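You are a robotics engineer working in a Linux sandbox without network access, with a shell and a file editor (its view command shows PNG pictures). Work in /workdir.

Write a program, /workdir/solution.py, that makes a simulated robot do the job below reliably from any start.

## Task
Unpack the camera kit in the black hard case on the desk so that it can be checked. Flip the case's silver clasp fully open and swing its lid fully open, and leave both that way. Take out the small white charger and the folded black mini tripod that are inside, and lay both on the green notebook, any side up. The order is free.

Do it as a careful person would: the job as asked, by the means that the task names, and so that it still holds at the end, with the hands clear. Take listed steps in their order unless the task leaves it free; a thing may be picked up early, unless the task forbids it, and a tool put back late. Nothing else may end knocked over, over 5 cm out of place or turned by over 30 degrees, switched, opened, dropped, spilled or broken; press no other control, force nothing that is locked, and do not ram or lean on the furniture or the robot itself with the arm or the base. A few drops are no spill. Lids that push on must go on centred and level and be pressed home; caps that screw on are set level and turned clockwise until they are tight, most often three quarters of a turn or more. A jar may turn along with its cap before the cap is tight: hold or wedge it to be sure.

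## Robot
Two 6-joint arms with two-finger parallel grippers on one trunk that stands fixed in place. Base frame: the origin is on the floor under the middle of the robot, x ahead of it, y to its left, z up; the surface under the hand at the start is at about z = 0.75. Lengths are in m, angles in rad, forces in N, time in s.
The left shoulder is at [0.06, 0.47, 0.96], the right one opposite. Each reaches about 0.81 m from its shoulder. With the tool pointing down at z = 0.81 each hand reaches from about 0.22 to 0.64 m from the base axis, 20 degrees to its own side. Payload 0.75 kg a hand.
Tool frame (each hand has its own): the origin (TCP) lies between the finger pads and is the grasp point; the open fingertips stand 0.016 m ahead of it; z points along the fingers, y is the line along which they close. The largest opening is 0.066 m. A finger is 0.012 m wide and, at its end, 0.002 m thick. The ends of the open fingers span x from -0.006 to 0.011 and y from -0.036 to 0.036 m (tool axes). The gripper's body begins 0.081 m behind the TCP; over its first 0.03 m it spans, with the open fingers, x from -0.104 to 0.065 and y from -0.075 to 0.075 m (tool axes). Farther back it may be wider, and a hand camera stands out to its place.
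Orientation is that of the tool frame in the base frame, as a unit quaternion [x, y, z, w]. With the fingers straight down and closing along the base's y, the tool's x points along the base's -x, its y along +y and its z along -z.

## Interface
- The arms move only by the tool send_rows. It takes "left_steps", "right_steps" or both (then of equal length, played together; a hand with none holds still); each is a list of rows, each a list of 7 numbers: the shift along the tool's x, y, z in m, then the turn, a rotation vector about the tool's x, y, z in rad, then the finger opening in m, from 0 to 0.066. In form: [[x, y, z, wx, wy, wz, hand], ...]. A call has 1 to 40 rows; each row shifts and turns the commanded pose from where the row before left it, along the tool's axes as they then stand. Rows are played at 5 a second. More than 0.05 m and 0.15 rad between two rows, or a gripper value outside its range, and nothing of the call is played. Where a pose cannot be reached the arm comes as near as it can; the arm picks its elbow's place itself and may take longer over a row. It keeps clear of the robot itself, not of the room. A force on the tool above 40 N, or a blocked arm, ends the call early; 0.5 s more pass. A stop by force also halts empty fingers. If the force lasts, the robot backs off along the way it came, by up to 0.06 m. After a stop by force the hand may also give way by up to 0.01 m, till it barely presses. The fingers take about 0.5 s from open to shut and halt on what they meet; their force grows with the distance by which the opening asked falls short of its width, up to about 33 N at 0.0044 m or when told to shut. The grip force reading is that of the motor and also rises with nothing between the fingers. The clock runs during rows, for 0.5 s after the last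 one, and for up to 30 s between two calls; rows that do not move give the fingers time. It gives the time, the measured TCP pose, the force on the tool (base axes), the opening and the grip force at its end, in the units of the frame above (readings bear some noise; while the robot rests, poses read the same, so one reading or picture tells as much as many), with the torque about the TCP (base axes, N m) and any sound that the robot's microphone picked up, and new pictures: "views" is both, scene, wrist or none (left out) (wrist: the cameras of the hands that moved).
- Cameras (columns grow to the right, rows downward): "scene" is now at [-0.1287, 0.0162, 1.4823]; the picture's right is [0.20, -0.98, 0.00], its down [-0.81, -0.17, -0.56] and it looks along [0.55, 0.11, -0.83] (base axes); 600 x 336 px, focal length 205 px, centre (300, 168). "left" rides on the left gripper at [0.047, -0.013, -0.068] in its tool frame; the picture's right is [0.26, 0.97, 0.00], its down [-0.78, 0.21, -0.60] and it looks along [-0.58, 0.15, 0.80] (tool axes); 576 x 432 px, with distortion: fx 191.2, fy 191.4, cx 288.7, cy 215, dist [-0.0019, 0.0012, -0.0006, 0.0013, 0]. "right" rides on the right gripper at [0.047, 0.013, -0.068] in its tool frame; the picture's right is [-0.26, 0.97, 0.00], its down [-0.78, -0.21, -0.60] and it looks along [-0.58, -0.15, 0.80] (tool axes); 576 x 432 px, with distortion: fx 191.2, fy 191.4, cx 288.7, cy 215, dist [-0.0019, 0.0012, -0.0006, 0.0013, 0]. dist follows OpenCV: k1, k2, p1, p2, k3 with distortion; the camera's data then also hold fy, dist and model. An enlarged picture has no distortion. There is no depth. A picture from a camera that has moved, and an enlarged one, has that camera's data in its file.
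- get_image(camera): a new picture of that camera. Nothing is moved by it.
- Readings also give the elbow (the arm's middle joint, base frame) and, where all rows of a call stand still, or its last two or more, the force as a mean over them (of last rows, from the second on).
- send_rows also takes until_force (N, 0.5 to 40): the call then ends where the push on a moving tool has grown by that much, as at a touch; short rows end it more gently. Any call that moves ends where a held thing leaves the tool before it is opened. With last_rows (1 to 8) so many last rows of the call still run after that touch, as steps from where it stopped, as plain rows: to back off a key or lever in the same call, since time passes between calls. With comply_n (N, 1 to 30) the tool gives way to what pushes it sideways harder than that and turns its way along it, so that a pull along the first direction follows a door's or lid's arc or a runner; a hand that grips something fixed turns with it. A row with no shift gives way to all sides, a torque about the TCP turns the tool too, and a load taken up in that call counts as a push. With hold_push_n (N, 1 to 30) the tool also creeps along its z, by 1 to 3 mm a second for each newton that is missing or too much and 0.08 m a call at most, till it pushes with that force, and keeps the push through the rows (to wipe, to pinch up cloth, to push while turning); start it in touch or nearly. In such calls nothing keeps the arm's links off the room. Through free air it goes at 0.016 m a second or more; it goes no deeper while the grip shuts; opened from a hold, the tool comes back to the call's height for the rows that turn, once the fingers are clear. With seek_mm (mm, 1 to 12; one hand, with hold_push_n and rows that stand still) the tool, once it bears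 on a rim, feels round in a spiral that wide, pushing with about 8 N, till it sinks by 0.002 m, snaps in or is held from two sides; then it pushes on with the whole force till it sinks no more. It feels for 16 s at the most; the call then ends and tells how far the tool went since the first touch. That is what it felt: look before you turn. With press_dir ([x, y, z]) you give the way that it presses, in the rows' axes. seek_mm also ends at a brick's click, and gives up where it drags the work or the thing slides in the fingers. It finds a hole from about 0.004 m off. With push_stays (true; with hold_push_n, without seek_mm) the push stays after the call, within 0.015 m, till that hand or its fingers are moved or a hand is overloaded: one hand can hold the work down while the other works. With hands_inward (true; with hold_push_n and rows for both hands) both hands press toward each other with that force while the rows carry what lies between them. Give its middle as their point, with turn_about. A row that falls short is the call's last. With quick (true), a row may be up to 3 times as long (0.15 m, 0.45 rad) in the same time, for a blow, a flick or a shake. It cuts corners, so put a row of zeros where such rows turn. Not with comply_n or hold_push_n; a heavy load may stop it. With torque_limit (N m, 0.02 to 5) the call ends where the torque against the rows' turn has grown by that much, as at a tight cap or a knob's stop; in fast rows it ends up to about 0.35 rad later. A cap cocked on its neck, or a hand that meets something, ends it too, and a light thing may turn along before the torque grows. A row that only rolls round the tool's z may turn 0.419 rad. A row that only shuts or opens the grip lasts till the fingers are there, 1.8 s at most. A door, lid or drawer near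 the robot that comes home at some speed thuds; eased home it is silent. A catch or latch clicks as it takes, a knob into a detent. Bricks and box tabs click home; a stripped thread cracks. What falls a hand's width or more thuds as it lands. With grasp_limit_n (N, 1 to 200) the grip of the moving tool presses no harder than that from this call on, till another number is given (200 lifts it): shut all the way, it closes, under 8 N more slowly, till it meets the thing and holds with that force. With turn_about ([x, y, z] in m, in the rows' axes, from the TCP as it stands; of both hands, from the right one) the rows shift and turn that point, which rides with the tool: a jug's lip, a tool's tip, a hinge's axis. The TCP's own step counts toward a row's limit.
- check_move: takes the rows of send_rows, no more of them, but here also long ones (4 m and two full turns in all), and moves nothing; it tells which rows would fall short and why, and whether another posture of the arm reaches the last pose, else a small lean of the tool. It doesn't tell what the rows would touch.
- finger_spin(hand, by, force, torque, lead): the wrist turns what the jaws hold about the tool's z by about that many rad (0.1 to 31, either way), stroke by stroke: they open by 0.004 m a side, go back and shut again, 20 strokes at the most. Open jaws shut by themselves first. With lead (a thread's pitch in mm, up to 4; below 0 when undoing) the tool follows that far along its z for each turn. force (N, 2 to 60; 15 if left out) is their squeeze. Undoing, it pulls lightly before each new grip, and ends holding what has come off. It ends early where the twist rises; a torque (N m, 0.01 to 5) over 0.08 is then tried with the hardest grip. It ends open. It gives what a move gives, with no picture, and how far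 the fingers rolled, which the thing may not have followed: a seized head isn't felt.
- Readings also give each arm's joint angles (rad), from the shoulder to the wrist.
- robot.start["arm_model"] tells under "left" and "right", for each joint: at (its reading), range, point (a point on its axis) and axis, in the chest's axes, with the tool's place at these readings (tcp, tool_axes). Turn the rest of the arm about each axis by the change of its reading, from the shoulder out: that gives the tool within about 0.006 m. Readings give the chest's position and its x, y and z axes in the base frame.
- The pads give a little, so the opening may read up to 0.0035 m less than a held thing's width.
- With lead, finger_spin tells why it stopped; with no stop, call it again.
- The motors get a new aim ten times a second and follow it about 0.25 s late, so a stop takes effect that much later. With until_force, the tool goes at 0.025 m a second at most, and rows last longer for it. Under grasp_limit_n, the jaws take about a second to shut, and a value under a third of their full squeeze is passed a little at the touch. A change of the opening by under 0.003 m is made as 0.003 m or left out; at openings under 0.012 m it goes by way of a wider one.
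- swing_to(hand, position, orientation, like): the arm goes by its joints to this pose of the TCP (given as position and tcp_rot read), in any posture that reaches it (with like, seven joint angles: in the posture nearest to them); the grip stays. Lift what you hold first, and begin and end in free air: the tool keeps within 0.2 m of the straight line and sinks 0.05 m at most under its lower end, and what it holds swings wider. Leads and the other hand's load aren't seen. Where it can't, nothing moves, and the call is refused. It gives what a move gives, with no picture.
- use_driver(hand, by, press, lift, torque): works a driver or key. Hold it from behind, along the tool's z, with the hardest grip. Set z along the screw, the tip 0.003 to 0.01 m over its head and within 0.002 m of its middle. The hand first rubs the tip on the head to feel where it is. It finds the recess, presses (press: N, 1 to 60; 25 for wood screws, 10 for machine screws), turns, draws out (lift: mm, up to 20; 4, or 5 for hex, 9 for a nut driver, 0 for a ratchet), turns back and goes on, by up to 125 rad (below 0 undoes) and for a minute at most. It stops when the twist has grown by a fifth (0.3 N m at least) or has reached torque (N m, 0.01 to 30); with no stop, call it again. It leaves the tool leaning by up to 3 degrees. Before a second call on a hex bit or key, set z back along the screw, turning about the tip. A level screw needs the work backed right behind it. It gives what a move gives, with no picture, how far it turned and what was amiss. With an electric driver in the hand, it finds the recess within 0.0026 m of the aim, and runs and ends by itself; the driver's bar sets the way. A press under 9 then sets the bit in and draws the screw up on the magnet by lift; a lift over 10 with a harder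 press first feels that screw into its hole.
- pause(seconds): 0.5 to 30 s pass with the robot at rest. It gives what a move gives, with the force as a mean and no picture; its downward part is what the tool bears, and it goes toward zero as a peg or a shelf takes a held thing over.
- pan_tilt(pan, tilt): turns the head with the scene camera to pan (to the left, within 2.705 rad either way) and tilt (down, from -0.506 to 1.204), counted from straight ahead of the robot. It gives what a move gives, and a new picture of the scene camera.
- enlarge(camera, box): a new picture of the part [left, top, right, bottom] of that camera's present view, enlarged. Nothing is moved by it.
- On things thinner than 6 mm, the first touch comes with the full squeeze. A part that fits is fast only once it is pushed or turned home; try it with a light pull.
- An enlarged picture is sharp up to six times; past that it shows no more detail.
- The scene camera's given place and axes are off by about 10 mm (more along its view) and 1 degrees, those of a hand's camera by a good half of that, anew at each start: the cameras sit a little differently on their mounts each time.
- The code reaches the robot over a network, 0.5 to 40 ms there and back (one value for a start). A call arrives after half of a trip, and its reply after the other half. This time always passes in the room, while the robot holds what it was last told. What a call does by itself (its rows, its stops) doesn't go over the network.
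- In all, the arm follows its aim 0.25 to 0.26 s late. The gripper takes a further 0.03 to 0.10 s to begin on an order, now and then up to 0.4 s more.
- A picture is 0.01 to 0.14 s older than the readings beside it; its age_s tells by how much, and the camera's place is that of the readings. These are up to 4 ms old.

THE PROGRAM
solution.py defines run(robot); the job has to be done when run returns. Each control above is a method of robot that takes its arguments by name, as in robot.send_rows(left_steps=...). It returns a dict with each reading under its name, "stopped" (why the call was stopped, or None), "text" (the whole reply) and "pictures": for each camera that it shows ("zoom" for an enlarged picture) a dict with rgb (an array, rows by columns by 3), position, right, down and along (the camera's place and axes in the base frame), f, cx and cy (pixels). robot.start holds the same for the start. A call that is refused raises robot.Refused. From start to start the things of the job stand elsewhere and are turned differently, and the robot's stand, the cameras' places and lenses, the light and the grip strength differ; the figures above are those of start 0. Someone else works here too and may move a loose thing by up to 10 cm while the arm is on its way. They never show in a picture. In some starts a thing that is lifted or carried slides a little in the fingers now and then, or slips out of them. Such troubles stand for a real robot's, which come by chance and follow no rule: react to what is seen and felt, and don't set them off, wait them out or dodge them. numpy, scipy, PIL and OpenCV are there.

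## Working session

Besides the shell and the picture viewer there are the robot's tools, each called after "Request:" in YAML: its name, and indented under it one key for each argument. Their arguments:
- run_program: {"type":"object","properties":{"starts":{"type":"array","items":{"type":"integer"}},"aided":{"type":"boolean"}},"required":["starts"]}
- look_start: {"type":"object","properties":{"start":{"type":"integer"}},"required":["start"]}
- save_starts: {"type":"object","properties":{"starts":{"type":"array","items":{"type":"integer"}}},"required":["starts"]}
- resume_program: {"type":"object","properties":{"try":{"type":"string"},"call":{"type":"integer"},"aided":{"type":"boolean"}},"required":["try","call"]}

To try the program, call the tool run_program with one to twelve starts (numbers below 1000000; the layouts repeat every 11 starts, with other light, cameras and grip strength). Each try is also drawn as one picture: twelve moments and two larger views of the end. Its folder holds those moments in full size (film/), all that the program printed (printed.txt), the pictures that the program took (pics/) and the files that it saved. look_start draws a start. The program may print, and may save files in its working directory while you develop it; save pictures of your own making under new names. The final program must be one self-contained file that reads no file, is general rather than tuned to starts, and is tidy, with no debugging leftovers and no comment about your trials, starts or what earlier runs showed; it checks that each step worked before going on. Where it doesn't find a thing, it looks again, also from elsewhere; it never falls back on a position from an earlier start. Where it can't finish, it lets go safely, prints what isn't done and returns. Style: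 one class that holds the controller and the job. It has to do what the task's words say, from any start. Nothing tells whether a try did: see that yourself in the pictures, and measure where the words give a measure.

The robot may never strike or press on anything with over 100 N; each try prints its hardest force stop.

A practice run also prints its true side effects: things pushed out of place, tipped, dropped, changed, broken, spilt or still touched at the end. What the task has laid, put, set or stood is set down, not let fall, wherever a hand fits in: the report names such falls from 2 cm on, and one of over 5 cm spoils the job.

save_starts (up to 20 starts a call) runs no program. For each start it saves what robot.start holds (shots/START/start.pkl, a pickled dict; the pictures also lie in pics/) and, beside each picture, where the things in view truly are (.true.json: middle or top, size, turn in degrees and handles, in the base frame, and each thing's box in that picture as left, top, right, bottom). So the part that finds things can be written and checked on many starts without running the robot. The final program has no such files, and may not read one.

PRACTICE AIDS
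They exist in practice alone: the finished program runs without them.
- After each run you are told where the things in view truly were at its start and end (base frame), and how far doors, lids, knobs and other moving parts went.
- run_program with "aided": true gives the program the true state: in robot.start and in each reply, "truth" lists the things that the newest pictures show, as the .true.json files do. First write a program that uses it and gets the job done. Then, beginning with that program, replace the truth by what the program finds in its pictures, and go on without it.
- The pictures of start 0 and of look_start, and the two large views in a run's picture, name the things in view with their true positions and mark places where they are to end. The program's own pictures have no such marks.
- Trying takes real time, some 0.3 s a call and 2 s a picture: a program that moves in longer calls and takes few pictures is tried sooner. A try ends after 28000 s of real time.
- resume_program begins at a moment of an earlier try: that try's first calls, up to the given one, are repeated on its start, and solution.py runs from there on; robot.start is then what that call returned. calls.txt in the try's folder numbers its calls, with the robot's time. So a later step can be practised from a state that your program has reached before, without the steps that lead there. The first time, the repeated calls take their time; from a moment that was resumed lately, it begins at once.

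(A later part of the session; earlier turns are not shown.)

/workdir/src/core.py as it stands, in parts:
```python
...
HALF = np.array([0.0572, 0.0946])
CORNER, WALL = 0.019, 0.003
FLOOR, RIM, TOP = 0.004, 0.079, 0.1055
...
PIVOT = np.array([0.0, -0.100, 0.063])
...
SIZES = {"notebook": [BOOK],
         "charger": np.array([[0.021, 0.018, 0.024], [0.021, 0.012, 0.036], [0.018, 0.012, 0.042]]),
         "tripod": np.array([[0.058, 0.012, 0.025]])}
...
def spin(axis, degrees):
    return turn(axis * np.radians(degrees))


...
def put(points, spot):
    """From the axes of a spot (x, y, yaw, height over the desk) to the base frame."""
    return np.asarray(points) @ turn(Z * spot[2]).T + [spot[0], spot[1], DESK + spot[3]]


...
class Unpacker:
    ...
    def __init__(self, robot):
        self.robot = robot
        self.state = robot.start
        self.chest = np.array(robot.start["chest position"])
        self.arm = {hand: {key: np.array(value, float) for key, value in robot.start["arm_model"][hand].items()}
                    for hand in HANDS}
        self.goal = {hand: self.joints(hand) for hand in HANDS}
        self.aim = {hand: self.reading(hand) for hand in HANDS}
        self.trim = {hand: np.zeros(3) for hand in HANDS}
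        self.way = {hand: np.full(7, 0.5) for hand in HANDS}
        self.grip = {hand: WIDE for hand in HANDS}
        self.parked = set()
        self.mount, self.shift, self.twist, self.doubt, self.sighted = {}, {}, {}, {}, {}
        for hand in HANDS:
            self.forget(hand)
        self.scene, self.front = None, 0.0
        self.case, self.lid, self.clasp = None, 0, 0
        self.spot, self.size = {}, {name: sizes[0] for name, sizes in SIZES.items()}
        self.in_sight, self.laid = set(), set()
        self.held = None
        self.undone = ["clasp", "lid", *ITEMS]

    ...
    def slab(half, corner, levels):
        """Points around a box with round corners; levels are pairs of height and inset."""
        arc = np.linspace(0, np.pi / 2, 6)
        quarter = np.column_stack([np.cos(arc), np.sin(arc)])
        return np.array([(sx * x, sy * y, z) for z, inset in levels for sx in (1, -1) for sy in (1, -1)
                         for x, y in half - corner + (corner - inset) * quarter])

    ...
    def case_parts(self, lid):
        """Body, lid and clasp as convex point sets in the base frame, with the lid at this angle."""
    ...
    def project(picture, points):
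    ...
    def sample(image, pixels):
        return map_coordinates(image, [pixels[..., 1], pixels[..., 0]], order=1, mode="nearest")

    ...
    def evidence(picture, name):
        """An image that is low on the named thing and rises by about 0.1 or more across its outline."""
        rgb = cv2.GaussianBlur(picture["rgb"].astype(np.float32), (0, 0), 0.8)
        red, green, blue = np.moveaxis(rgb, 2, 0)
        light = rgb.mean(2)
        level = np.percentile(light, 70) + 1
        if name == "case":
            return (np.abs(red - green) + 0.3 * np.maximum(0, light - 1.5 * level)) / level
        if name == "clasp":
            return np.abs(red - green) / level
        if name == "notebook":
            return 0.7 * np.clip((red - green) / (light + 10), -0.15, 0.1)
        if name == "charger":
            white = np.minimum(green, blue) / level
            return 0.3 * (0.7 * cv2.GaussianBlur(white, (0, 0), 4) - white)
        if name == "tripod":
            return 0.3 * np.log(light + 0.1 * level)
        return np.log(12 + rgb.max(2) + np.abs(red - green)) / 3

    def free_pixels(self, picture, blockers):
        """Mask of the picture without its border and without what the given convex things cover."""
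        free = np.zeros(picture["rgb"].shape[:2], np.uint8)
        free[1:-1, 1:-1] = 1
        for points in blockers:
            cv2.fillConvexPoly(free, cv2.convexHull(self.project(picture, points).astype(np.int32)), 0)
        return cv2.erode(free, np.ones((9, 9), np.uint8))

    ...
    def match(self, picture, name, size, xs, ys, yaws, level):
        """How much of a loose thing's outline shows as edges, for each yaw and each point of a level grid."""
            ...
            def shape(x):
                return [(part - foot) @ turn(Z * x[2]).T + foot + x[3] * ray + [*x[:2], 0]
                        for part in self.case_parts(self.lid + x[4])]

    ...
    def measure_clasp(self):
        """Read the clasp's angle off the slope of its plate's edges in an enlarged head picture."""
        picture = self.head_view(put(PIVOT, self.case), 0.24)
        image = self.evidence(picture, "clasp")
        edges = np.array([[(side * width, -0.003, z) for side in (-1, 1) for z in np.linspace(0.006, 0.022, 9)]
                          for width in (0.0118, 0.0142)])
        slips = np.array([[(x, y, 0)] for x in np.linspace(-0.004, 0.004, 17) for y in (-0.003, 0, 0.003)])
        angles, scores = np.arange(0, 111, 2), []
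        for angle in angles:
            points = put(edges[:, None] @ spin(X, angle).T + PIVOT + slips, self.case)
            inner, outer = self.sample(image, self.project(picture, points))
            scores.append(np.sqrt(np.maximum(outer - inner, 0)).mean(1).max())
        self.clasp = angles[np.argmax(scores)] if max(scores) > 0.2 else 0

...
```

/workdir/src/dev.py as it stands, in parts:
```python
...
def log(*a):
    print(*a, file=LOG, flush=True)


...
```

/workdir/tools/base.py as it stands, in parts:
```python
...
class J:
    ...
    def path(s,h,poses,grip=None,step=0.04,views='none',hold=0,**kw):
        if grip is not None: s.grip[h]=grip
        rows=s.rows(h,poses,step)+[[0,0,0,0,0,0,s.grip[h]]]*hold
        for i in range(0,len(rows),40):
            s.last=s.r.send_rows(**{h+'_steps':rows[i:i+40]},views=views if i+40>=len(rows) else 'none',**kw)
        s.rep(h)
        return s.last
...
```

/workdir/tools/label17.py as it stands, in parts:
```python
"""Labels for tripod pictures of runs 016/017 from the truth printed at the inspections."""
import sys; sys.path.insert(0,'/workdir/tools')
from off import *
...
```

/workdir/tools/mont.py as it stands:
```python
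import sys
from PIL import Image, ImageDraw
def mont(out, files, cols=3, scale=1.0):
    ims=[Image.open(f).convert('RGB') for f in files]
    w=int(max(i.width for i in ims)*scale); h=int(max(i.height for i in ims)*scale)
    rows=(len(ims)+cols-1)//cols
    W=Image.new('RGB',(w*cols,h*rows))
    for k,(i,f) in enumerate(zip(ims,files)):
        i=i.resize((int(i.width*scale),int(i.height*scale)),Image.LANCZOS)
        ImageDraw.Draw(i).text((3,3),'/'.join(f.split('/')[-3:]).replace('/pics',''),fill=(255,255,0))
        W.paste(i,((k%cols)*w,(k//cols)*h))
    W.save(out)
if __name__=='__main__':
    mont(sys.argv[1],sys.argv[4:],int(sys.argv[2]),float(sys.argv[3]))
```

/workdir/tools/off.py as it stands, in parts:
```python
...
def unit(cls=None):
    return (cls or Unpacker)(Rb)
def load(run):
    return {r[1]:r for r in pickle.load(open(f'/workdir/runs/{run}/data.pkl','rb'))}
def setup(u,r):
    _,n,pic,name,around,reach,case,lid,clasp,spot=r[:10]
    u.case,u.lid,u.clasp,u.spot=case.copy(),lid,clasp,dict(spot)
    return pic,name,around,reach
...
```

View /workdir/viz/m.png

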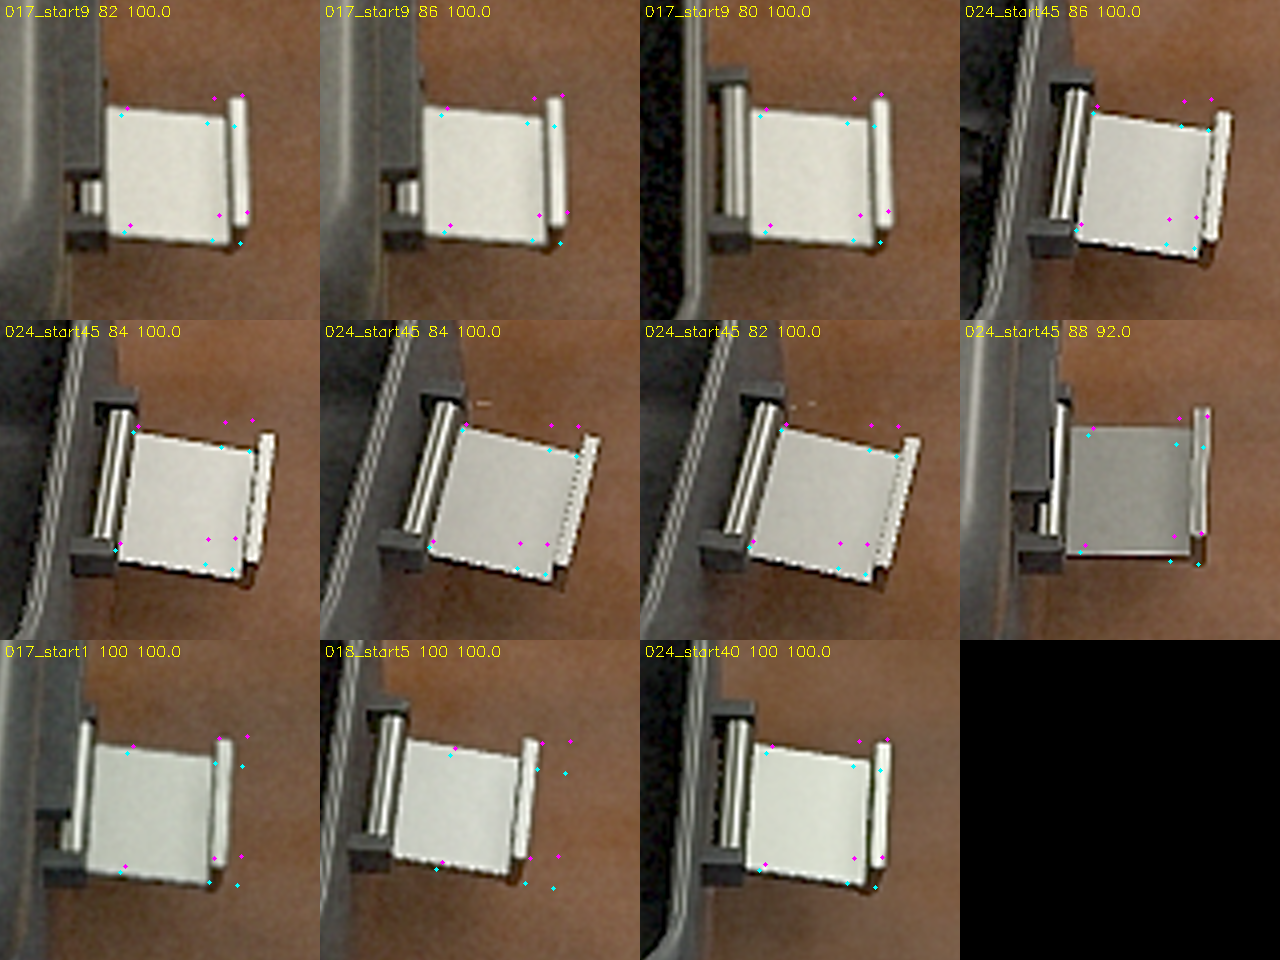

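```bash
cd /workdir; cat > /tmp/k3.py <<'E'
import sys; sys.path.insert(0,'/workdir/tools')
from off import *
import collections
D=[r for r in pickle.load(open('/tmp/clasp.pkl','rb')) if r[5]>60]
u=unit()
def fine(j,c,angle,mode):
    image=u.evidence(j,'clasp')
    if mode=='light':
        rgb=cv2.GaussianBlur(j['rgb'].astype(np.float32),(0,0),0.8); image=(rgb[...,0]-rgb[...,2])/(rgb.mean(2)+10)
    if mode=='blue':
        rgb=cv2.GaussianBlur(j['rgb'].astype(np.float32),(0,0),0.8); image=-rgb[...,2]/100
    edges=np.array([[[(side*w,-0.003,z) for z in np.linspace(0.006,0.022,17)] for side in(-1,1)] for w in(0.0124,0.0136)])
    slips=np.array([[[(x,y,0)]] for y in(-0.003,0,0.003) for x in np.linspace(-0.004,0.004,41)])
    angles=np.arange(0,111,2); S=[]
    for a in angles:
        inner,outer=u.sample(image,u.project(j,put(edges[:,None]@spin(X,a).T+PIVOT+slips,c)))
        r=np.sqrt(np.maximum(outer-inner,0)).mean(2).reshape(3,41,2)
        from scipy.ndimage import maximum_filter1d
        S.append((r[...,0]+maximum_filter1d(r[...,1],11,axis=1)).max()/2)
    return angles[np.argmax(S)],max(S)
def fit(j,c,angle):
    j['free']=np.ones(j['rgb'].shape[:2],np.uint8)
    plate=np.array([(x,-0.003,z) for x in(-0.013,0.013) for z in(0.004,0.024)]); ray=put(PIVOT,c)-j['position']
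    x,_,sh=u.fit(j,'clasp',lambda x:[put(plate@spin(X,angle+x[3]).T+PIVOT+[*x[:2],0],c)+x[2]*ray],np.diag([0.002,0.002,0.03,10])**2)
    return angle+x[3],sh
for name,f in(('old',lambda r:(r[4],0)),('fine',lambda r:fine(r[1],r[2],r[4],'')),('light',lambda r:fine(r[1],r[2],r[4],'light')),('blue',lambda r:fine(r[1],r[2],r[4],'blue')),('fit',lambda r:fit(r[1],r[2],r[4]))):
    R=np.array([f(r) for r in D]); e=R[:,0]-[r[5] for r in D]
    print(name,np.round(np.percentile(e,[0,1,5,50,95,99,100]),1),'score',np.round(np.percentile(R[:,1],[0,5,50]),2),[round(a) for a,r in zip(R[:,0],D) if r[5]<99])
E
python /tmp/k3.py
```

```text
old [-20.  -16.  -10.    0.    4.    8.6  10. ] score [0. 0. 0.] [88, 88, 90, 90, 92]
fine [-12.   -8.   -6.    0.    2.    4.6   8. ] score [0.21 0.22 0.26] [90, 90, 88, 90, 90]
light [-12. -12.  -8.  -2.   0.   2.   2.] score [0.32 0.33 0.39] [86, 88, 86, 86, 86]
blue [-6. -4. -2.  0.  2.  2.  2.] score [0.55 0.66 0.88] [90, 92, 90, 90, 92]
fit [-17.7 -12.9  -9.7  -2.8   3.3   4.9   8.8] score [0.11 0.22 0.27] [91, 90, 92, 93, 92]
```

```bash
cd /workdir; cat > /tmp/k4.py <<'E'
import sys; sys.path.insert(0,'/workdir/tools')
from off import *
D=pickle.load(open('/tmp/clasp.pkl','rb'))
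u=unit()
def fine(j,c,widths,n):
    rgb=cv2.GaussianBlur(j['rgb'].astype(np.float32),(0,0),0.8); image=-rgb[...,2]/(np.percentile(rgb.mean(2),70)+1)
    edges=np.array([[(side*w,-0.003,z) for side in(-1,1) for z in np.linspace(0.006,0.022,17)] for w in widths])
    slips=np.array([[(x,y,0)] for y in(-0.003,0,0.003) for x in np.linspace(-0.004,0.004,n)])
    angles=np.arange(0,111,2); S=[]
    for a in angles:
        inner,outer=u.sample(image,u.project(j,put(edges[:,None]@spin(X,a).T+PIVOT+slips,c)))
        S.append(np.sqrt(np.maximum(outer-inner,0)).mean(1).max())
    return angles[np.argmax(S)],max(S)
T=np.array([r[5] for r in D])
for w,n in(((0.0118,0.0142),17),((0.0124,0.0136),41),((0.012,0.0135),33)):
    R=np.array([fine(r[1],r[2],w,n) for r in D]); e=R[:,0]-T
    print(w,np.round(np.percentile(e[T>60],[0,1,5,50,95,99,100]),1),'score',np.round(np.percentile(R[T>60,1],[0,5,50]),2),R[(T>5)&(T<99),0],'shut',sorted({(int(a),round(float(s),2)) for a,s in R[T<5]})[-12:])
E
python /tmp/k4.py
```

```text
(0.0118, 0.0142) [-8. -8. -4.  0.  2.  4.  4.] score [0.71 0.87 1.28] [92. 90. 88. 90. 90.] shut [(6, 0.25), (6, 0.26), (6, 0.28), (6, 0.29), (6, 0.3), (6, 0.31), (6, 0.32), (8, 0.25), (8, 0.26), (10, 0.27), (14, 0.26), (16, 0.28)]
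(0.0124, 0.0136) [-14.  -8.  -6.  -2.   0.   2.   2.] score [0.5  0.59 0.92] [88. 90. 88. 88. 86.] shut [(4, 0.22), (6, 0.17), (6, 0.18), (6, 0.19), (6, 0.2), (6, 0.21), (6, 0.22), (6, 0.23), (8, 0.17), (10, 0.19), (14, 0.18), (16, 0.19)]
(0.012, 0.0135) [-16. -14. -12.  -2.   0.   2.   2.] score [0.52 0.65 0.88] [90. 92. 86. 90. 90.] shut [(4, 0.19), (4, 0.2), (4, 0.21), (4, 0.25), (6, 0.2), (6, 0.21), (6, 0.24), (6, 0.25), (14, 0.2), (14, 0.21), (14, 0.22), (16, 0.22)]
```

```bash
cd /workdir; python - <<'E'
p='src/core.py'; s=open(p).read()
def rep(a,b):
    global s
    assert s.count(a)==1,(s.count(a),a)
    s=s.replace(a,b)
rep('''            return np.abs(red - green) / level
        if name == "notebook"''','''            return -blue / level
        if name == "notebook"''')
rep('''for z in np.linspace(0.006, 0.022, 9)]''','''for z in np.linspace(0.006, 0.022, 17)]''')
rep('''angles[np.argmax(scores)] if max(scores) > 0.2 else 0''','''angles[np.argmax(scores)]''')
open(p,'w').write(s)
E
cat tools/ctx.sh; tools/ctx.sh runs/024_start48 5 24 3 | grep -v "shift\|track_case" | cut -c1-220
```

```text
#!/bin/bash
# ctx.sh run k before after : the log around the k-th trouble
n=$(grep -n "TROUBLE" /workdir/runs/$1/log.txt | sed -n "${2}p" | cut -d: -f1)
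sed -n "$((n-$3)),$((n+$4))p" /workdir/runs/$1/log.txt | grep -v "^left_\|^right_\|shift\|track_case\|find_notebook" | sed -e "s/('e clasp.*'charger'/('charger'/; s/'//g; s/ q \[.*//; s/ sd \[.*\]//" | cut -c1-200; echo
grep: /workdir/runs/runs/024_start48/log.txt: No such file or directory
sed: invalid option -- '2'
Usage: sed [OPTION]... {script-only-if-no-other-script} [input-file]...

  -n, --quiet, --silent
                 suppress automatic printing of pattern space
      --debug
                 annotate program execution
  -e script, --expression=script
                 add the script to the commands to be executed
  -f script-file, --file=script-file
                 add the contents of script-file to the commands to be executed
  --follow-symlinks
                 follow symlinks when processing in place
  -i[SUFFIX], --in-place[=SUFFIX]
                 edit files in place (makes backup if SUFFIX supplied)
  -l N, --line-length=N
                 specify the desired line-wrap length for the 'l' command
  --posix
                 disable all GNU extensions.
  -E, -r, --regexp-extended
                 use extended regular expressions in the script
                 (for portability use POSIX -E).
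  -s, --separate
                 consider files as separate rather than as a single,
                 continuous long stream.
      --sandbox
                 operate in sandbox mode (disable e/r/w commands).
  -u, --unbuffered
                 load minimal amounts of data from the input files and flush
                 the output buffers more often
  -z, --null-data
                 separate lines by NUL characters
      --help     display this help and exit
      --version  output version information and exit

If no -e, --expression, -f, or --file option is given, then the first
non-option argument is taken as the sed script to interpret.  All
remaining arguments are names of input files; if no input files are
specified, then the standard input is read.

GNU sed home page: <https://www.gnu.org/software/sed/>.
General help using GNU software: <https://www.gnu.org/gethelp/>.
```

```bash
cd /workdir; tools/ctx.sh 024_start48 5 28 8; grep "^##" runs/024_start48/log.txt | sed -n '9,13p' | sed "s/.*'otebook'/nb/" | cut -c1-330
```

```text
  v100 notice inspect charger  [ 350.5 -215.9  134.1   13. ] h24 m0.97 0.74 0.44 0.44 0.20 0.43 0.43 0.15 0.73
  v101 notice inspect tripod  False h25 m0.26
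inspect [tripod] case [375.5 129.    0.2   0. ] lid 115.9 clasp 98 {charger: 0.027}
## inspect t 461.1 [(charger, None, [0.349, -0.197, 0.775], -45.0, 0), (otebook, None, [0.36, -0.249, 0.756], -139.0, 0), ( tripod, None, [0.327, 0.135, 0.769], -100.0, 171), (rd case, None, [0.362, 0
   move hunt left err [-1.   1.4 -0.3] F [-11.9, 13.9, -2.8] open 0.0661
  v102 register x [ 11.9 -23.5  -0.1 -24.2   4.4   4.6] share 0.82
  v103 notice hunt tripod inside [350.5 149.   81.    4. ] h25 m0.60
  grasp left {quarter: 2.0, lean: 18.0, pitch: 0.0, slide: 0.0, bite: 0.0036, gap: 0.004, opening: 0.032} clear 0.0033
   move pick left err [-0.8  0.7  0.6] F [-15.8, 12.8, -3.5] open 0.0661
  v104 register x [ 0.3  0.   0.1 16.9  9.4 -2.6] share 0.83
  v105 notice look_at tripod inside [350.5 144.   81.    4. ] h25 m0.70
  grasp left {quarter: 2.0, lean: 18.0, pitch: 0.0, slide: 0.0, bite: 0.0036, gap: 0.004, opening: 0.032} clear 0.0033
   move pick left err [-1.   0.6  0.9] F [-2.4, 2.2, -7.8] open 0.0661
  v106 register x [0.6 0.  0.3 2.7 4.6 2.2] share 1.00
  v107 notice look_at tripod inside [350.5 142.7  81.    4. ] h25 m0.65
  grasp left {quarter: 2.0, lean: 18.0, pitch: 0.0, slide: 0.0, bite: 0.0036, gap: 0.004, opening: 0.032} clear 0.0033
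   move pick left err [-0.8 -0.6  1. ] F [2.9, -2.9, 4.4] open 0.0319
  v108 notice glance tripod inside [349.2 139.   81.    4. ] h25 m0.55
  GLANCE tripod in 4.0 m0.55
   stroke pick left err [0.4 0.1 1.5] F [4.2, -2.0, 4.5] open 0.0319
  v109 notice glance tripod inside [344.2 109.  264.    4. ] h25 m0.50
  GLANCE tripod in 34.3 m0.50
TROUBLE unpack RuntimeError(the tripod is not between the fingers) [unpack, pick, pick]
   stroke draw_back left err [-1.  -0.1 -1.6] F [-2.4, 0.4, -8.9] open 0.0319
   stroke park left err [ 0.3 -3.6  1.9] F [-0.8, -0.4, -9.4] open 0.0319
  v113 notice inspect charger  [ 350.5 -215.9  134.1   13. ] h24 m0.97 0.74 0.44 0.44 0.17 0.73 0.43 0.43 0.13
inspect [tripod] case [375.5 129.    0.2   0. ] lid 115.9 clasp 100 {charger: 0.027}
## inspect t 501.4 [(charger, None, [0.349, -0.197, 0.775], -45.0, 0), (otebook, None, [0.36, -0.249, 0.756], -139.0, 0), ( tripod, None, [0.327, 0.135, 0.769], -100.0, 171), (rd case, None, [0.362, 0

nb, None, [0.36, -0.249, 0.756], -139.0, 0), (' tripod', None, [0.327, 0.135, 0.769], -100.0, 171), ('rd case', None, [0.362, 0.148, 0.789], 1.0, 0)]
nb, None, [0.36, -0.249, 0.756], -139.0, 0), (' tripod', None, [0.327, 0.135, 0.769], -100.0, 171), ('rd case', None, [0.362, 0.148, 0.789], 1.0, 0)]
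nb, None, [0.36, -0.249, 0.756], -139.0, 0), (' tripod', None, [0.327, 0.135, 0.769], -100.0, 171), ('rd case', None, [0.362, 0.148, 0.789], 1.0, 0)]
nb, None, [0.36, -0.249, 0.756], -139.0, 0), (' tripod', None, [0.327, 0.135, 0.769], -100.0, 171), ('rd case', None, [0.362, 0.148, 0.789], 1.0, 0)]
nb, None, [0.36, -0.249, 0.756], -139.0, 0), (' tripod', None, [0.251, -0.081, 0.762], -92.0, 159), ('rd case', None, [0.36, 0.147, 0.789], 0.0, 0)]
```

```bash
cd /workdir; grep "^##\|TROUBLE\|CHAOS\| rest \|^inspect" runs/024_start42/log.txt | sed "s/.*'charger', None/   charger/; s/('otebook.*' tripod', None/ tripod/; s/('rd case.*//; s/## inspect.*'otebook', None/   nb/" | cut -c1-170
```

```text
inspect ['clasp', 'lid', 'charger', 'tripod'] case [346.5  87.6  -0.1   0. ] lid 0.0 clasp 0 {}
   nb, [0.3, -0.221, 0.756], -22.0, 0)]
inspect ['lid', 'charger', 'tripod'] case [345.6  87.9  -0.    0. ] lid 0.0 clasp 102 {}
   nb, [0.3, -0.221, 0.756], -22.0, 0)]
inspect ['charger', 'tripod'] case [345.9  92.2   0.3   0. ] lid 114.4 clasp 104 {}
   charger, [0.336, 0.105, 0.766], -90.0, 0),  tripod, [0.395, 0.05, 0.766], -90.0, 20)]
CHAOS drop charger [325.3  99.9 879.5]
TROUBLE unpack RuntimeError('chaos drop') ['unpack', 'carry']
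inspect ['charger', 'tripod'] case [345.9  92.1   0.2   0. ] lid 114.5 clasp 104 {}
   charger, [0.332, 0.102, 0.766], -99.0, 0),  tripod, [0.395, 0.05, 0.766], -90.0, 20)]
  rest left [260. -50.  75.   0.] front 0.208 book -0.084 desk 0.033 spare 0.042 0.112
CHAOS drop charger [279.9 -16.  886. ]
TROUBLE unpack RuntimeError('chaos drop') ['unpack', 'carry']
inspect ['charger', 'tripod'] case [346.   92.1   0.3   0. ] lid 114.4 clasp 100 {}
   charger, [0.818, -0.027, 0.012], -75.0, 0),  tripod, [0.395, 0.05, 0.766], -90.0, 20)]
TROUBLE unpack RuntimeError('the charger is not to be seen') ['unpack', 'hunt']
inspect ['charger', 'tripod'] case [345.9  92.    0.3   0. ] lid 114.3 clasp 96 {}
## inspect t 337.7 [('e clasp', 100.0, [0.362, -0.008, 0.808], None, None), ('ase lid', 115.0, [0.36, 0.259, 0.909], None, None),  tripod, [0.395, 0.05, 0.766], -90.0, 20
CHAOS drop tripod [347.   70.8 856.3]
TROUBLE unpack RuntimeError('chaos drop') ['unpack', 'carry']
inspect ['charger', 'tripod'] case [347.5  91.    0.6   0. ] lid 114.3 clasp 102 {}
## inspect t 423.2 [('e clasp', 100.0, [0.364, -0.009, 0.808], None, None), ('ase lid', 115.0, [0.361, 0.258, 0.909], None, None),  tripod, [0.346, 0.063, 0.77], -135.0, 
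  rest left [280. -80. 345.   0.] front 0.208 book -0.064 desk 0.021 spare 0.007 0.147
inspect ['charger', 'tripod'] case [347.8  90.9   0.7   0. ] lid 114.2 clasp 102 {'tripod': -0.067}
## inspect t 536.0 [('e clasp', 100.0, [0.364, -0.009, 0.808], None, None), ('ase lid', 115.0, [0.361, 0.258, 0.909], None, None),  tripod, [0.258, -0.063, 0.766], 165.0,
  rest right [ 270. -200.   60.   13.] front 0.208 book 0.022 desk 0.000 spare -0.101 0.253
inspect ['charger'] case [347.8  90.9   0.7   0. ] lid 114.3 clasp 102 {'tripod': 0.019, 'charger': -0.003}
## inspect t 591.9 [('e clasp', 100.0, [0.364, -0.009, 0.808], None, None), ('ase lid', 115.0, [0.361, 0.258, 0.909], None, None),  tripod, [0.265, -0.217, 0.779], -120.0
TROUBLE unpack RuntimeError('the charger is not between the fingers') ['unpack', 'pick', 'pick']
inspect ['charger'] case [347.5  90.8   0.7   0. ] lid 114.3 clasp 100 {'tripod': 0.02, 'charger': -0.001}
## inspect t 630.7 [('e clasp', 100.0, [0.364, -0.009, 0.808], None, None), ('ase lid', 115.0, [0.361, 0.258, 0.909], None, None),  tripod, [0.266, -0.22, 0.778], -120.0,
TROUBLE unpack RuntimeError('the fingers missed the charger') ['unpack', 'pick', 'pick']
inspect ['charger'] case [347.8  90.9   0.7   0. ] lid 114.3 clasp 102 {'tripod': 0.019, 'charger': -0.001}
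## inspect t 676.6 [('e clasp', 100.0, [0.364, -0.009, 0.808], None, None), ('ase lid', 115.0, [0.361, 0.258, 0.909], None, None),  tripod, [0.266, -0.22, 0.778], -120.0,
TROUBLE unpack RuntimeError('the fingers missed the charger') ['unpack', 'pick', 'pick']
inspect ['charger'] case [347.8  90.8   0.7   0. ] lid 114.3 clasp 102 {'tripod': 0.016, 'charger': -0.002}
## inspect t 725.0 [('e clasp', 100.0, [0.364, -0.009, 0.808], None, None), ('ase lid', 115.0, [0.361, 0.258, 0.909], None, None),  tripod, [0.263, -0.198, 0.781], -122.0
TROUBLE unpack RuntimeError('the fingers missed the charger') ['unpack', 'pick', 'pick']
inspect ['charger'] case [347.7  90.8   0.7   0. ] lid 114.3 clasp 100 {'tripod': 0.016, 'charger': -0.002}
## inspect t 764.3 [('e clasp', 100.0, [0.364, -0.009, 0.808], None, None), ('ase lid', 115.0, [0.361, 0.258, 0.909], None, None),  tripod, [0.263, -0.198, 0.781], -122.0
TROUBLE unpack RuntimeError('the fingers missed the charger') ['unpack', 'pick', 'pick']
inspect ['charger'] case [347.8  90.8   0.7   0. ] lid 114.2 clasp 98 {'tripod': 0.011, 'charger': -0.002}
## inspect t 802.0 [('e clasp', 100.0, [0.364, -0.009, 0.808], None, None), ('ase lid', 115.0, [0.361, 0.258, 0.909], None, None),  tripod, [0.253, -0.21, 0.782], -120.0,
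TROUBLE unpack RuntimeError('the charger is not between the fingers') ['unpack', 'pick', 'pick']
inspect ['charger'] case [347.8  90.9   0.7   0. ] lid 114.3 clasp 102 {'tripod': 0.011, 'charger': -0.002}
## inspect t 843.4 [('e clasp', 100.0, [0.364, -0.009, 0.808], None, None), ('ase lid', 115.0, [0.361, 0.258, 0.909], None, None),  tripod, [0.253, -0.21, 0.782], -120.0,
TROUBLE unpack RuntimeError('the charger is not between the fingers') ['unpack', 'pick', 'pick']
inspect ['charger'] case [347.8  90.8   0.7   0. ] lid 114.3 clasp 100 {'tripod': 0.011, 'charger': -0.001}
## inspect t 887.8 [('e clasp', 100.0, [0.364, -0.009, 0.808], None, None), ('ase lid', 115.0, [0.361, 0.258, 0.909], None, None),  tripod, [0.253, -0.21, 0.782], -120.0,
```

```bash
cd /workdir; for s in 40 41; do grep "^##\|TROUBLE\|CHAOS\| rest " runs/024_start$s/log.txt | sed "s/.*'charger', None/   charger/; s/('otebook.*' tripod', None/ tripod/; s/('rd case.*//; s/## inspect.*'otebook', None/   nb/" | cut -c1-150 | uniq | head -24 | tail -n +4; echo; done
```

```text
TROUBLE unpack RuntimeError('chaos drop') ['unpack', 'carry']
   charger, [0.342, 0.11, 0.766], -102.0, 0),  tripod, [0.4, 0.051, 0.766], -93.0, 20)]
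CHAOS drop charger [355.3 119.2 851.3]
TROUBLE unpack RuntimeError('chaos drop') ['unpack', 'carry']
   charger, [0.343, 0.112, 0.766], -100.0, 0),  tripod, [0.4, 0.051, 0.766], -93.0, 20)]
CHAOS drop charger [352.9 122.3 843.7]
TROUBLE unpack RuntimeError('chaos drop') ['unpack', 'carry']
   charger, [0.339, 0.109, 0.766], -98.0, 0),  tripod, [0.4, 0.051, 0.766], -93.0, 20)]
  rest left [260. -40.  90.   0.] front 0.220 book -0.236 desk 0.029 spare 0.037 0.118
CHAOS drop tripod [314.6  19.7 884. ]
TROUBLE unpack RuntimeError('chaos drop') ['unpack', 'carry']
   charger, [0.34, 0.107, 0.766], -97.0, 0),  tripod, [0.315, 0.114, 0.019], -24.0, 67)]
TROUBLE unpack RuntimeError('the left hand was stopped: stopped in row 4 (left hand): the force on the tool passed its limit at 40 N (the readings are
   charger, [0.34, 0.107, 0.766], -97.0, 0),  tripod, [0.315, 0.114, 0.019], -24.0, 67)]
TROUBLE unpack RuntimeError('the tripod is not to be seen') ['unpack', 'hunt']
   charger, [0.34, 0.107, 0.766], -97.0, 0), ('otebook', None, [0.318, -0.336, 0.756], -144.0, 0)]
  rest left [270. -50.  90.   0.] front 0.220 book -0.189 desk 0.036 spare 0.027 0.125
   charger, [0.277, -0.056, 0.762], -88.0, 0), ('otebook', None, [0.318, -0.336, 0.756], -144.0, 0)]
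TROUBLE unpack RuntimeError('the charger has moved') ['unpack', 'pick', 'pick']
   charger, [0.348, -0.06, 0.762], -87.0, 0), ('otebook', None, [0.318, -0.336, 0.756], -144.0, 0)]
  rest right [ 260. -310.  120.   13.] front 0.220 book 0.025 desk 0.000 spare -0.218 0.339

   charger, [0.272, -0.067, 0.762], -85.0, 0),  tripod, [0.396, 0.052, 0.766], -90.0, 20)]
  rest right [ 380. -300.   45.   13.] front 0.200 book 0.028 desk 0.000 spare -0.239 0.215
   charger, [0.397, -0.298, 0.775], -134.0, 0),  tripod, [0.396, 0.052, 0.766], -90.0, 20)]
  rest left [240. -60.  90.   0.] front 0.200 book -0.226 desk 0.032 spare 0.038 0.132
   charger, [0.397, -0.298, 0.775], -134.0, 0),  tripod, [0.256, -0.093, 0.762], -90.0, 20)]
CHAOS drop tripod [233.6 -75.9 874.8]
TROUBLE unpack RuntimeError('chaos drop') ['unpack', 'carry']
   charger, [0.397, -0.298, 0.775], -134.0, 0),  tripod, [0.144, -0.056, 0.153], 25.0, 172)]
TROUBLE unpack RuntimeError('the tripod is not to be seen') ['unpack', 'hunt']
   charger, [0.397, -0.298, 0.775], -134.0, 0),  tripod, [0.144, -0.056, 0.153], 26.0, 172)]
TROUBLE unpack RuntimeError('the tripod is not to be seen') ['unpack', 'hunt']
   charger, [0.397, -0.298, 0.775], -134.0, 0),  tripod, [0.144, -0.056, 0.153], 26.0, 172)]
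TROUBLE unpack RuntimeError('the tripod is not to be seen') ['unpack', 'hunt']
   charger, [0.397, -0.298, 0.775], -134.0, 0),  tripod, [0.144, -0.056, 0.153], 26.0, 172)]
TROUBLE unpack RuntimeError('the tripod is not to be seen') ['unpack', 'hunt']
   charger, [0.397, -0.298, 0.775], -134.0, 0),  tripod, [0.144, -0.056, 0.153], 26.0, 172)]
TROUBLE unpack RuntimeError('the tripod is not to be seen') ['unpack', 'hunt']
   charger, [0.397, -0.298, 0.775], -134.0, 0),  tripod, [0.144, -0.056, 0.153], 26.0, 171)]
TROUBLE unpack RuntimeError('the tripod is not to be seen') ['unpack', 'hunt']
   charger, [0.397, -0.298, 0.775], -134.0, 0),  tripod, [0.144, -0.056, 0.153], 26.0, 171)]
TROUBLE unpack RuntimeError('the tripod is not to be seen') ['unpack', 'hunt']
```

```bash
cd /workdir; for f in runs/0*/log.txt; do grep -n "TROUBLE.*\(left the tool\|slipped\)" $f | while IFS=: read n rest; do echo "$(dirname $f | cut -c6-) $(echo $rest | grep -o 'the \(left\|right\) hand was stopped: stopped in row [0-9]*\|the [a-z]* slipped out') $(echo $rest | grep -o "\['unpack.*" | tr -d "' ") | $(sed -n "$((n-40)),$((n))p" $f | grep 'picked' | tail -1 | cut -c3-45) | $(sed -n "$((n-14)),$((n))p" $f | grep -h '_position' | tr '\n' ' ' | cut -c1-100)"; done; done | cut -c1-260; cat runs/0*/log.txt | grep -c "picked"
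```

```text
018_start20 the right hand was stopped: stopped in row 8 [unpack,stroke,stroke,drive,drive] | picked 0.023 32.8 | left_position: [0.2739, 0.4189, 1.0958] right_position: [0.3102, -0.069, 0.8028] 
018_start5 the left hand was stopped: stopped in row 6 [unpack,carry,move,move,stroke,stroke,drive,drive] | picked 0.0419 31.2 | left_position: [0.3936, 0.1657, 0.8875] right_position: [0.2707, -0.4202, 1.0964] 
018_start5 the left hand was stopped: stopped in row 7 [unpack,stroke,stroke,drive,drive] | picked 0.0214 31.1 | left_position: [0.4097, 0.1682, 0.8019] right_position: [0.2703, -0.42, 1.0968] 
020_start23 the tripod slipped out [unpack,set_down] | picked 0.0197 33.2 | 
020_start30 the tripod slipped out [unpack,set_down] | picked 0.0235 33.2 | 
020_start30 the left hand was stopped: stopped in row 10  | picked 0.0235 33.2 | left_position: [0.3666, 0.0839, 0.877] right_position: [0.2738, -0.4191, 1.0959] 
020_start5 the left hand was stopped: stopped in row 7 [unpack,stroke,stroke,drive,drive] | picked 0.0419 30.8 | left_position: [0.4004, 0.1681, 0.8094] right_position: [0.2714, -0.4197, 1.0956] 
021_start30 the left hand was stopped: stopped in row 6 [unpack,carry,carry,move,move,stroke,stroke,drive,drive] | picked charger 0.042 33.3 firm True | left_position: [0.3566, 0.1395, 0.889] right_position: [0.2708, -0.4198, 1.0968] 
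024_start45 the right hand was stopped: stopped in row 4 [unpack,carry,carry,move,move,stroke,stroke,drive,drive] | picked tripod 0.0213 30.4 firm True | left_position: [0.2701, 0.4197, 1.0965] right_position: [0.2866, -0.0025, 0.8721] 
024_start45 the right hand was stopped: stopped in row 8 [unpack,set_down,move,move,stroke,stroke,drive,drive] | picked tripod 0.0098 29.6 firm False | left_position: [0.2704, 0.4199, 1.0972] right_position: [0.3407, -0.2202, 0.8151] 
024_start45 the right hand was stopped: stopped in row 5 [unpack,stroke,stroke,drive,drive] | picked tripod 0.0224 29.9 firm True | left_position: [0.2703, 0.4199, 1.0973] right_position: [0.3404, -0.2202, 0.8155] 
223
```

```bash
cd /workdir; grep "notice.*charger" runs/024_start42/log.txt | grep -v False | tail -n +22 | head -14 | cut -c1-150
```

```text
  v194 notice look_at charger  [ 279.6 -109.5  155.3   10.4] h36 m0.63 0.47 0.53 0.16 0.29 0.42 0.27 0.08 m0.73
  v196 notice look_at charger  [ 280.1 -109.5  154.2    9.8] h36 m0.63 0.49 0.48 0.17 0.46 0.41 0.16 0.16 0.20
  v202 notice inspect charger  [ 279.  -113.2  155.8   11. ] h36 m0.60 0.47 0.44 0.09 0.39 0.45 0.20 0.07 0.27
  v205 notice look_at charger  [ 279.3 -107.6  155.2   10.4] h36 m0.64 0.49 0.54 0.18 0.19 0.42 0.38 0.24 0.47
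  v207 notice look_at charger  [ 279.8 -108.1  154.3    9.3] h36 m0.63 0.48 0.46 0.16 0.41 0.41 0.19 0.14 0.34
  v213 notice inspect charger  [ 270.1 -125.8  157.4   10.1] h36 m0.52 0.46 0.48 0.14 0.27 0.44 0.43 0.24 0.39
  v216 notice look_at charger  [ 268.8 -132.4  156.6   11.9] h36 m0.61 0.24 0.43 0.47 0.18 0.47 0.49 0.12 0.16
  v218 notice look_at charger  [ 262.8 -133.3  247.5   12. ] h42 m0.62 0.43 0.47 0.11 0.49 0.47 0.12 0.45 0.37
  v219 notice glance charger  [ 272.  -138.9  155.9   11.5] h36 m0.49 0.41 0.44 0.41 0.14 0.36 0.31 0.17 0.38
  v220 notice glance charger  [ 294.6 -199.9   60.1   13. ] h42 m0.59 0.50 0.51 0.19 0.27 0.37 0.28 0.30 m0.63
  v224 notice inspect charger  [ 270.6 -124.9  160.3   10. ] h36 m0.51 0.47 0.46 0.23 0.42 0.40 0.26 0.05 0.37
  v227 notice look_at charger  [ 272.2 -123.5  159.2    9.5] h36 m0.62 0.30 0.20 0.53 0.49 0.14 0.46 0.50 0.22
  v229 notice look_at charger  [ 261.8 -124.3  248.7    9.4] h42 m0.59 0.23 0.50 0.46 0.11 0.48 0.45 0.20 0.34
  v230 notice glance charger  [ 269.6 -130.5  157.7   10.1] h36 m0.49 0.31 0.30 0.18 0.35 0.30 0.38 0.38 0.05
```

```bash
cd /workdir; d=runs/024_start42; python tools/mont.py viz/m.png 2 1 $d/v202.jpg $d/v205.jpg
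```

```text
(no output)
```

View /workdir/viz/m.png

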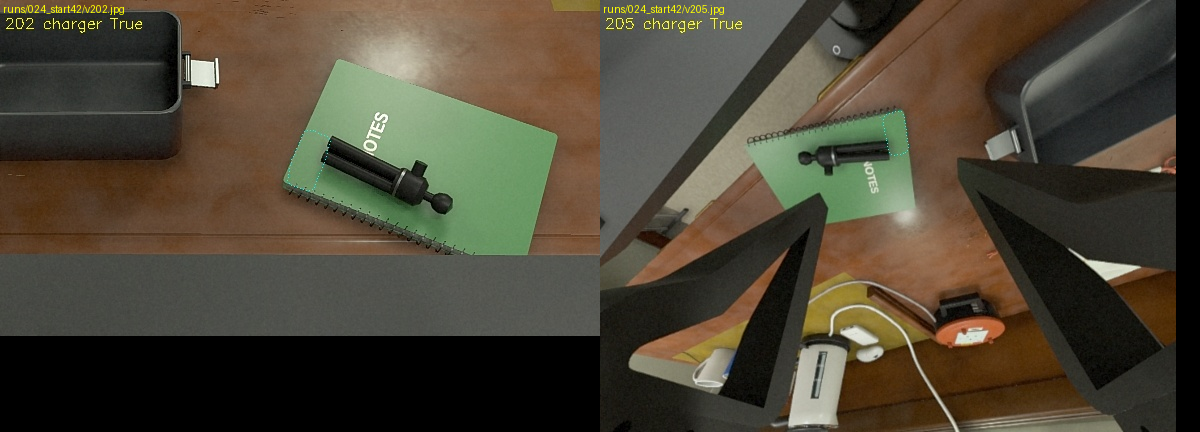

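```bash
cd /workdir; cat > /tmp/w1.py <<'E'
import sys,glob,re,os; sys.path.insert(0,'/workdir/tools')
from off import *
u=unit(); out=[]
for d in sorted(glob.glob('/workdir/runs/02[0-9]_start*')):
    if not os.path.exists(d+'/data.pkl'): continue
    K=load(d.split('/')[-1])
    for l in open(d+'/log.txt'):
        m=re.match(r'\s+v(\d+) notice (\w+) charger (inside)? \[(.*?)\] h(\d+)',l)
        if not m: continue
        r=K[int(m.group(1))]; pic,name,around,reach=setup(u,r)
        spot=np.array(m.group(4).split(),float)/[1000,1000,57.3,1000]
        size=[s for s in SIZES['charger'] if round(s[2]*1000)==int(m.group(5))][0]
        free=1-u.free_pixels(pic,[put(u.slab(HALF,CORNER,[(RIM,0.009)]),u.case)]) if around is None else u.free_pixels(pic,u.case_parts(u.lid))
        px=u.project(pic,put(np.array(list(product((-0.6,0,0.6),(-0.6,0,0.6),(0.5,1))))*size,spot))
        ok=u.sample(pic['free']*free,px)>0
        c=np.array([u.sample(pic['rgb'][...,k].astype(float),px) for k in range(3)])
        white=c.min(0)/(c.max(0)+1)
        out.append((round(float(np.median(white[ok])),2) if ok.any() else -1,round(float(np.median(white)),2),int(ok.sum()),d.split('/')[-1][1:],m.group(1),m.group(2)))
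out.sort(); print(len(out))
bad=[o for o in out if o[3]=='24_start42' and int(o[4])>130]
print('false',[o[0] for o in bad])
good=[o for o in out if o not in bad]
print(good[:16]); print(np.percentile([o[0] for o in good],[5,25,50]))
E
python /tmp/w1.py
```

```text
520
false [0.52, 0.53, 0.53, 0.53, 0.55, 0.55, 0.55, 0.55, 0.55, 0.55, 0.56, 0.56, 0.56, 0.6, 0.61, 0.61, 0.61, 0.62, 0.62, 0.62, 0.62, 0.63, 0.63, 0.66, 0.67, 0.67, 0.69]
[(0.79, 0.78, 16, '20_start20', '045', 'glance'), (0.79, 0.79, 18, '21_start17', '038', 'inspect'), (0.8, 0.8, 18, '20_start17', '039', 'inspect'), (0.8, 0.8, 18, '20_start17', '052', 'inspect'), (0.8, 0.8, 18, '21_start17', '050', 'inspect'), (0.8, 0.8, 18, '21_start17', '070', 'inspect'), (0.8, 0.8, 18, '22_start35', '068', 'glance'), (0.81, 0.81, 18, '20_start17', '064', 'inspect'), (0.81, 0.81, 18, '20_start17', '113', 'inspect'), (0.81, 0.81, 18, '20_start17', '162', 'inspect'), (0.81, 0.81, 18, '20_start17', '211', 'inspect'), (0.81, 0.81, 18, '20_start17', '260', 'inspect'), (0.81, 0.81, 18, '20_start17', '309', 'inspect'), (0.81, 0.81, 18, '20_start17', '358', 'inspect'), (0.81, 0.81, 18, '20_start17', '407', 'inspect'), (0.81, 0.81, 18, '20_start17', '456', 'inspect')]
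[0.826 0.88  0.9  ]
```

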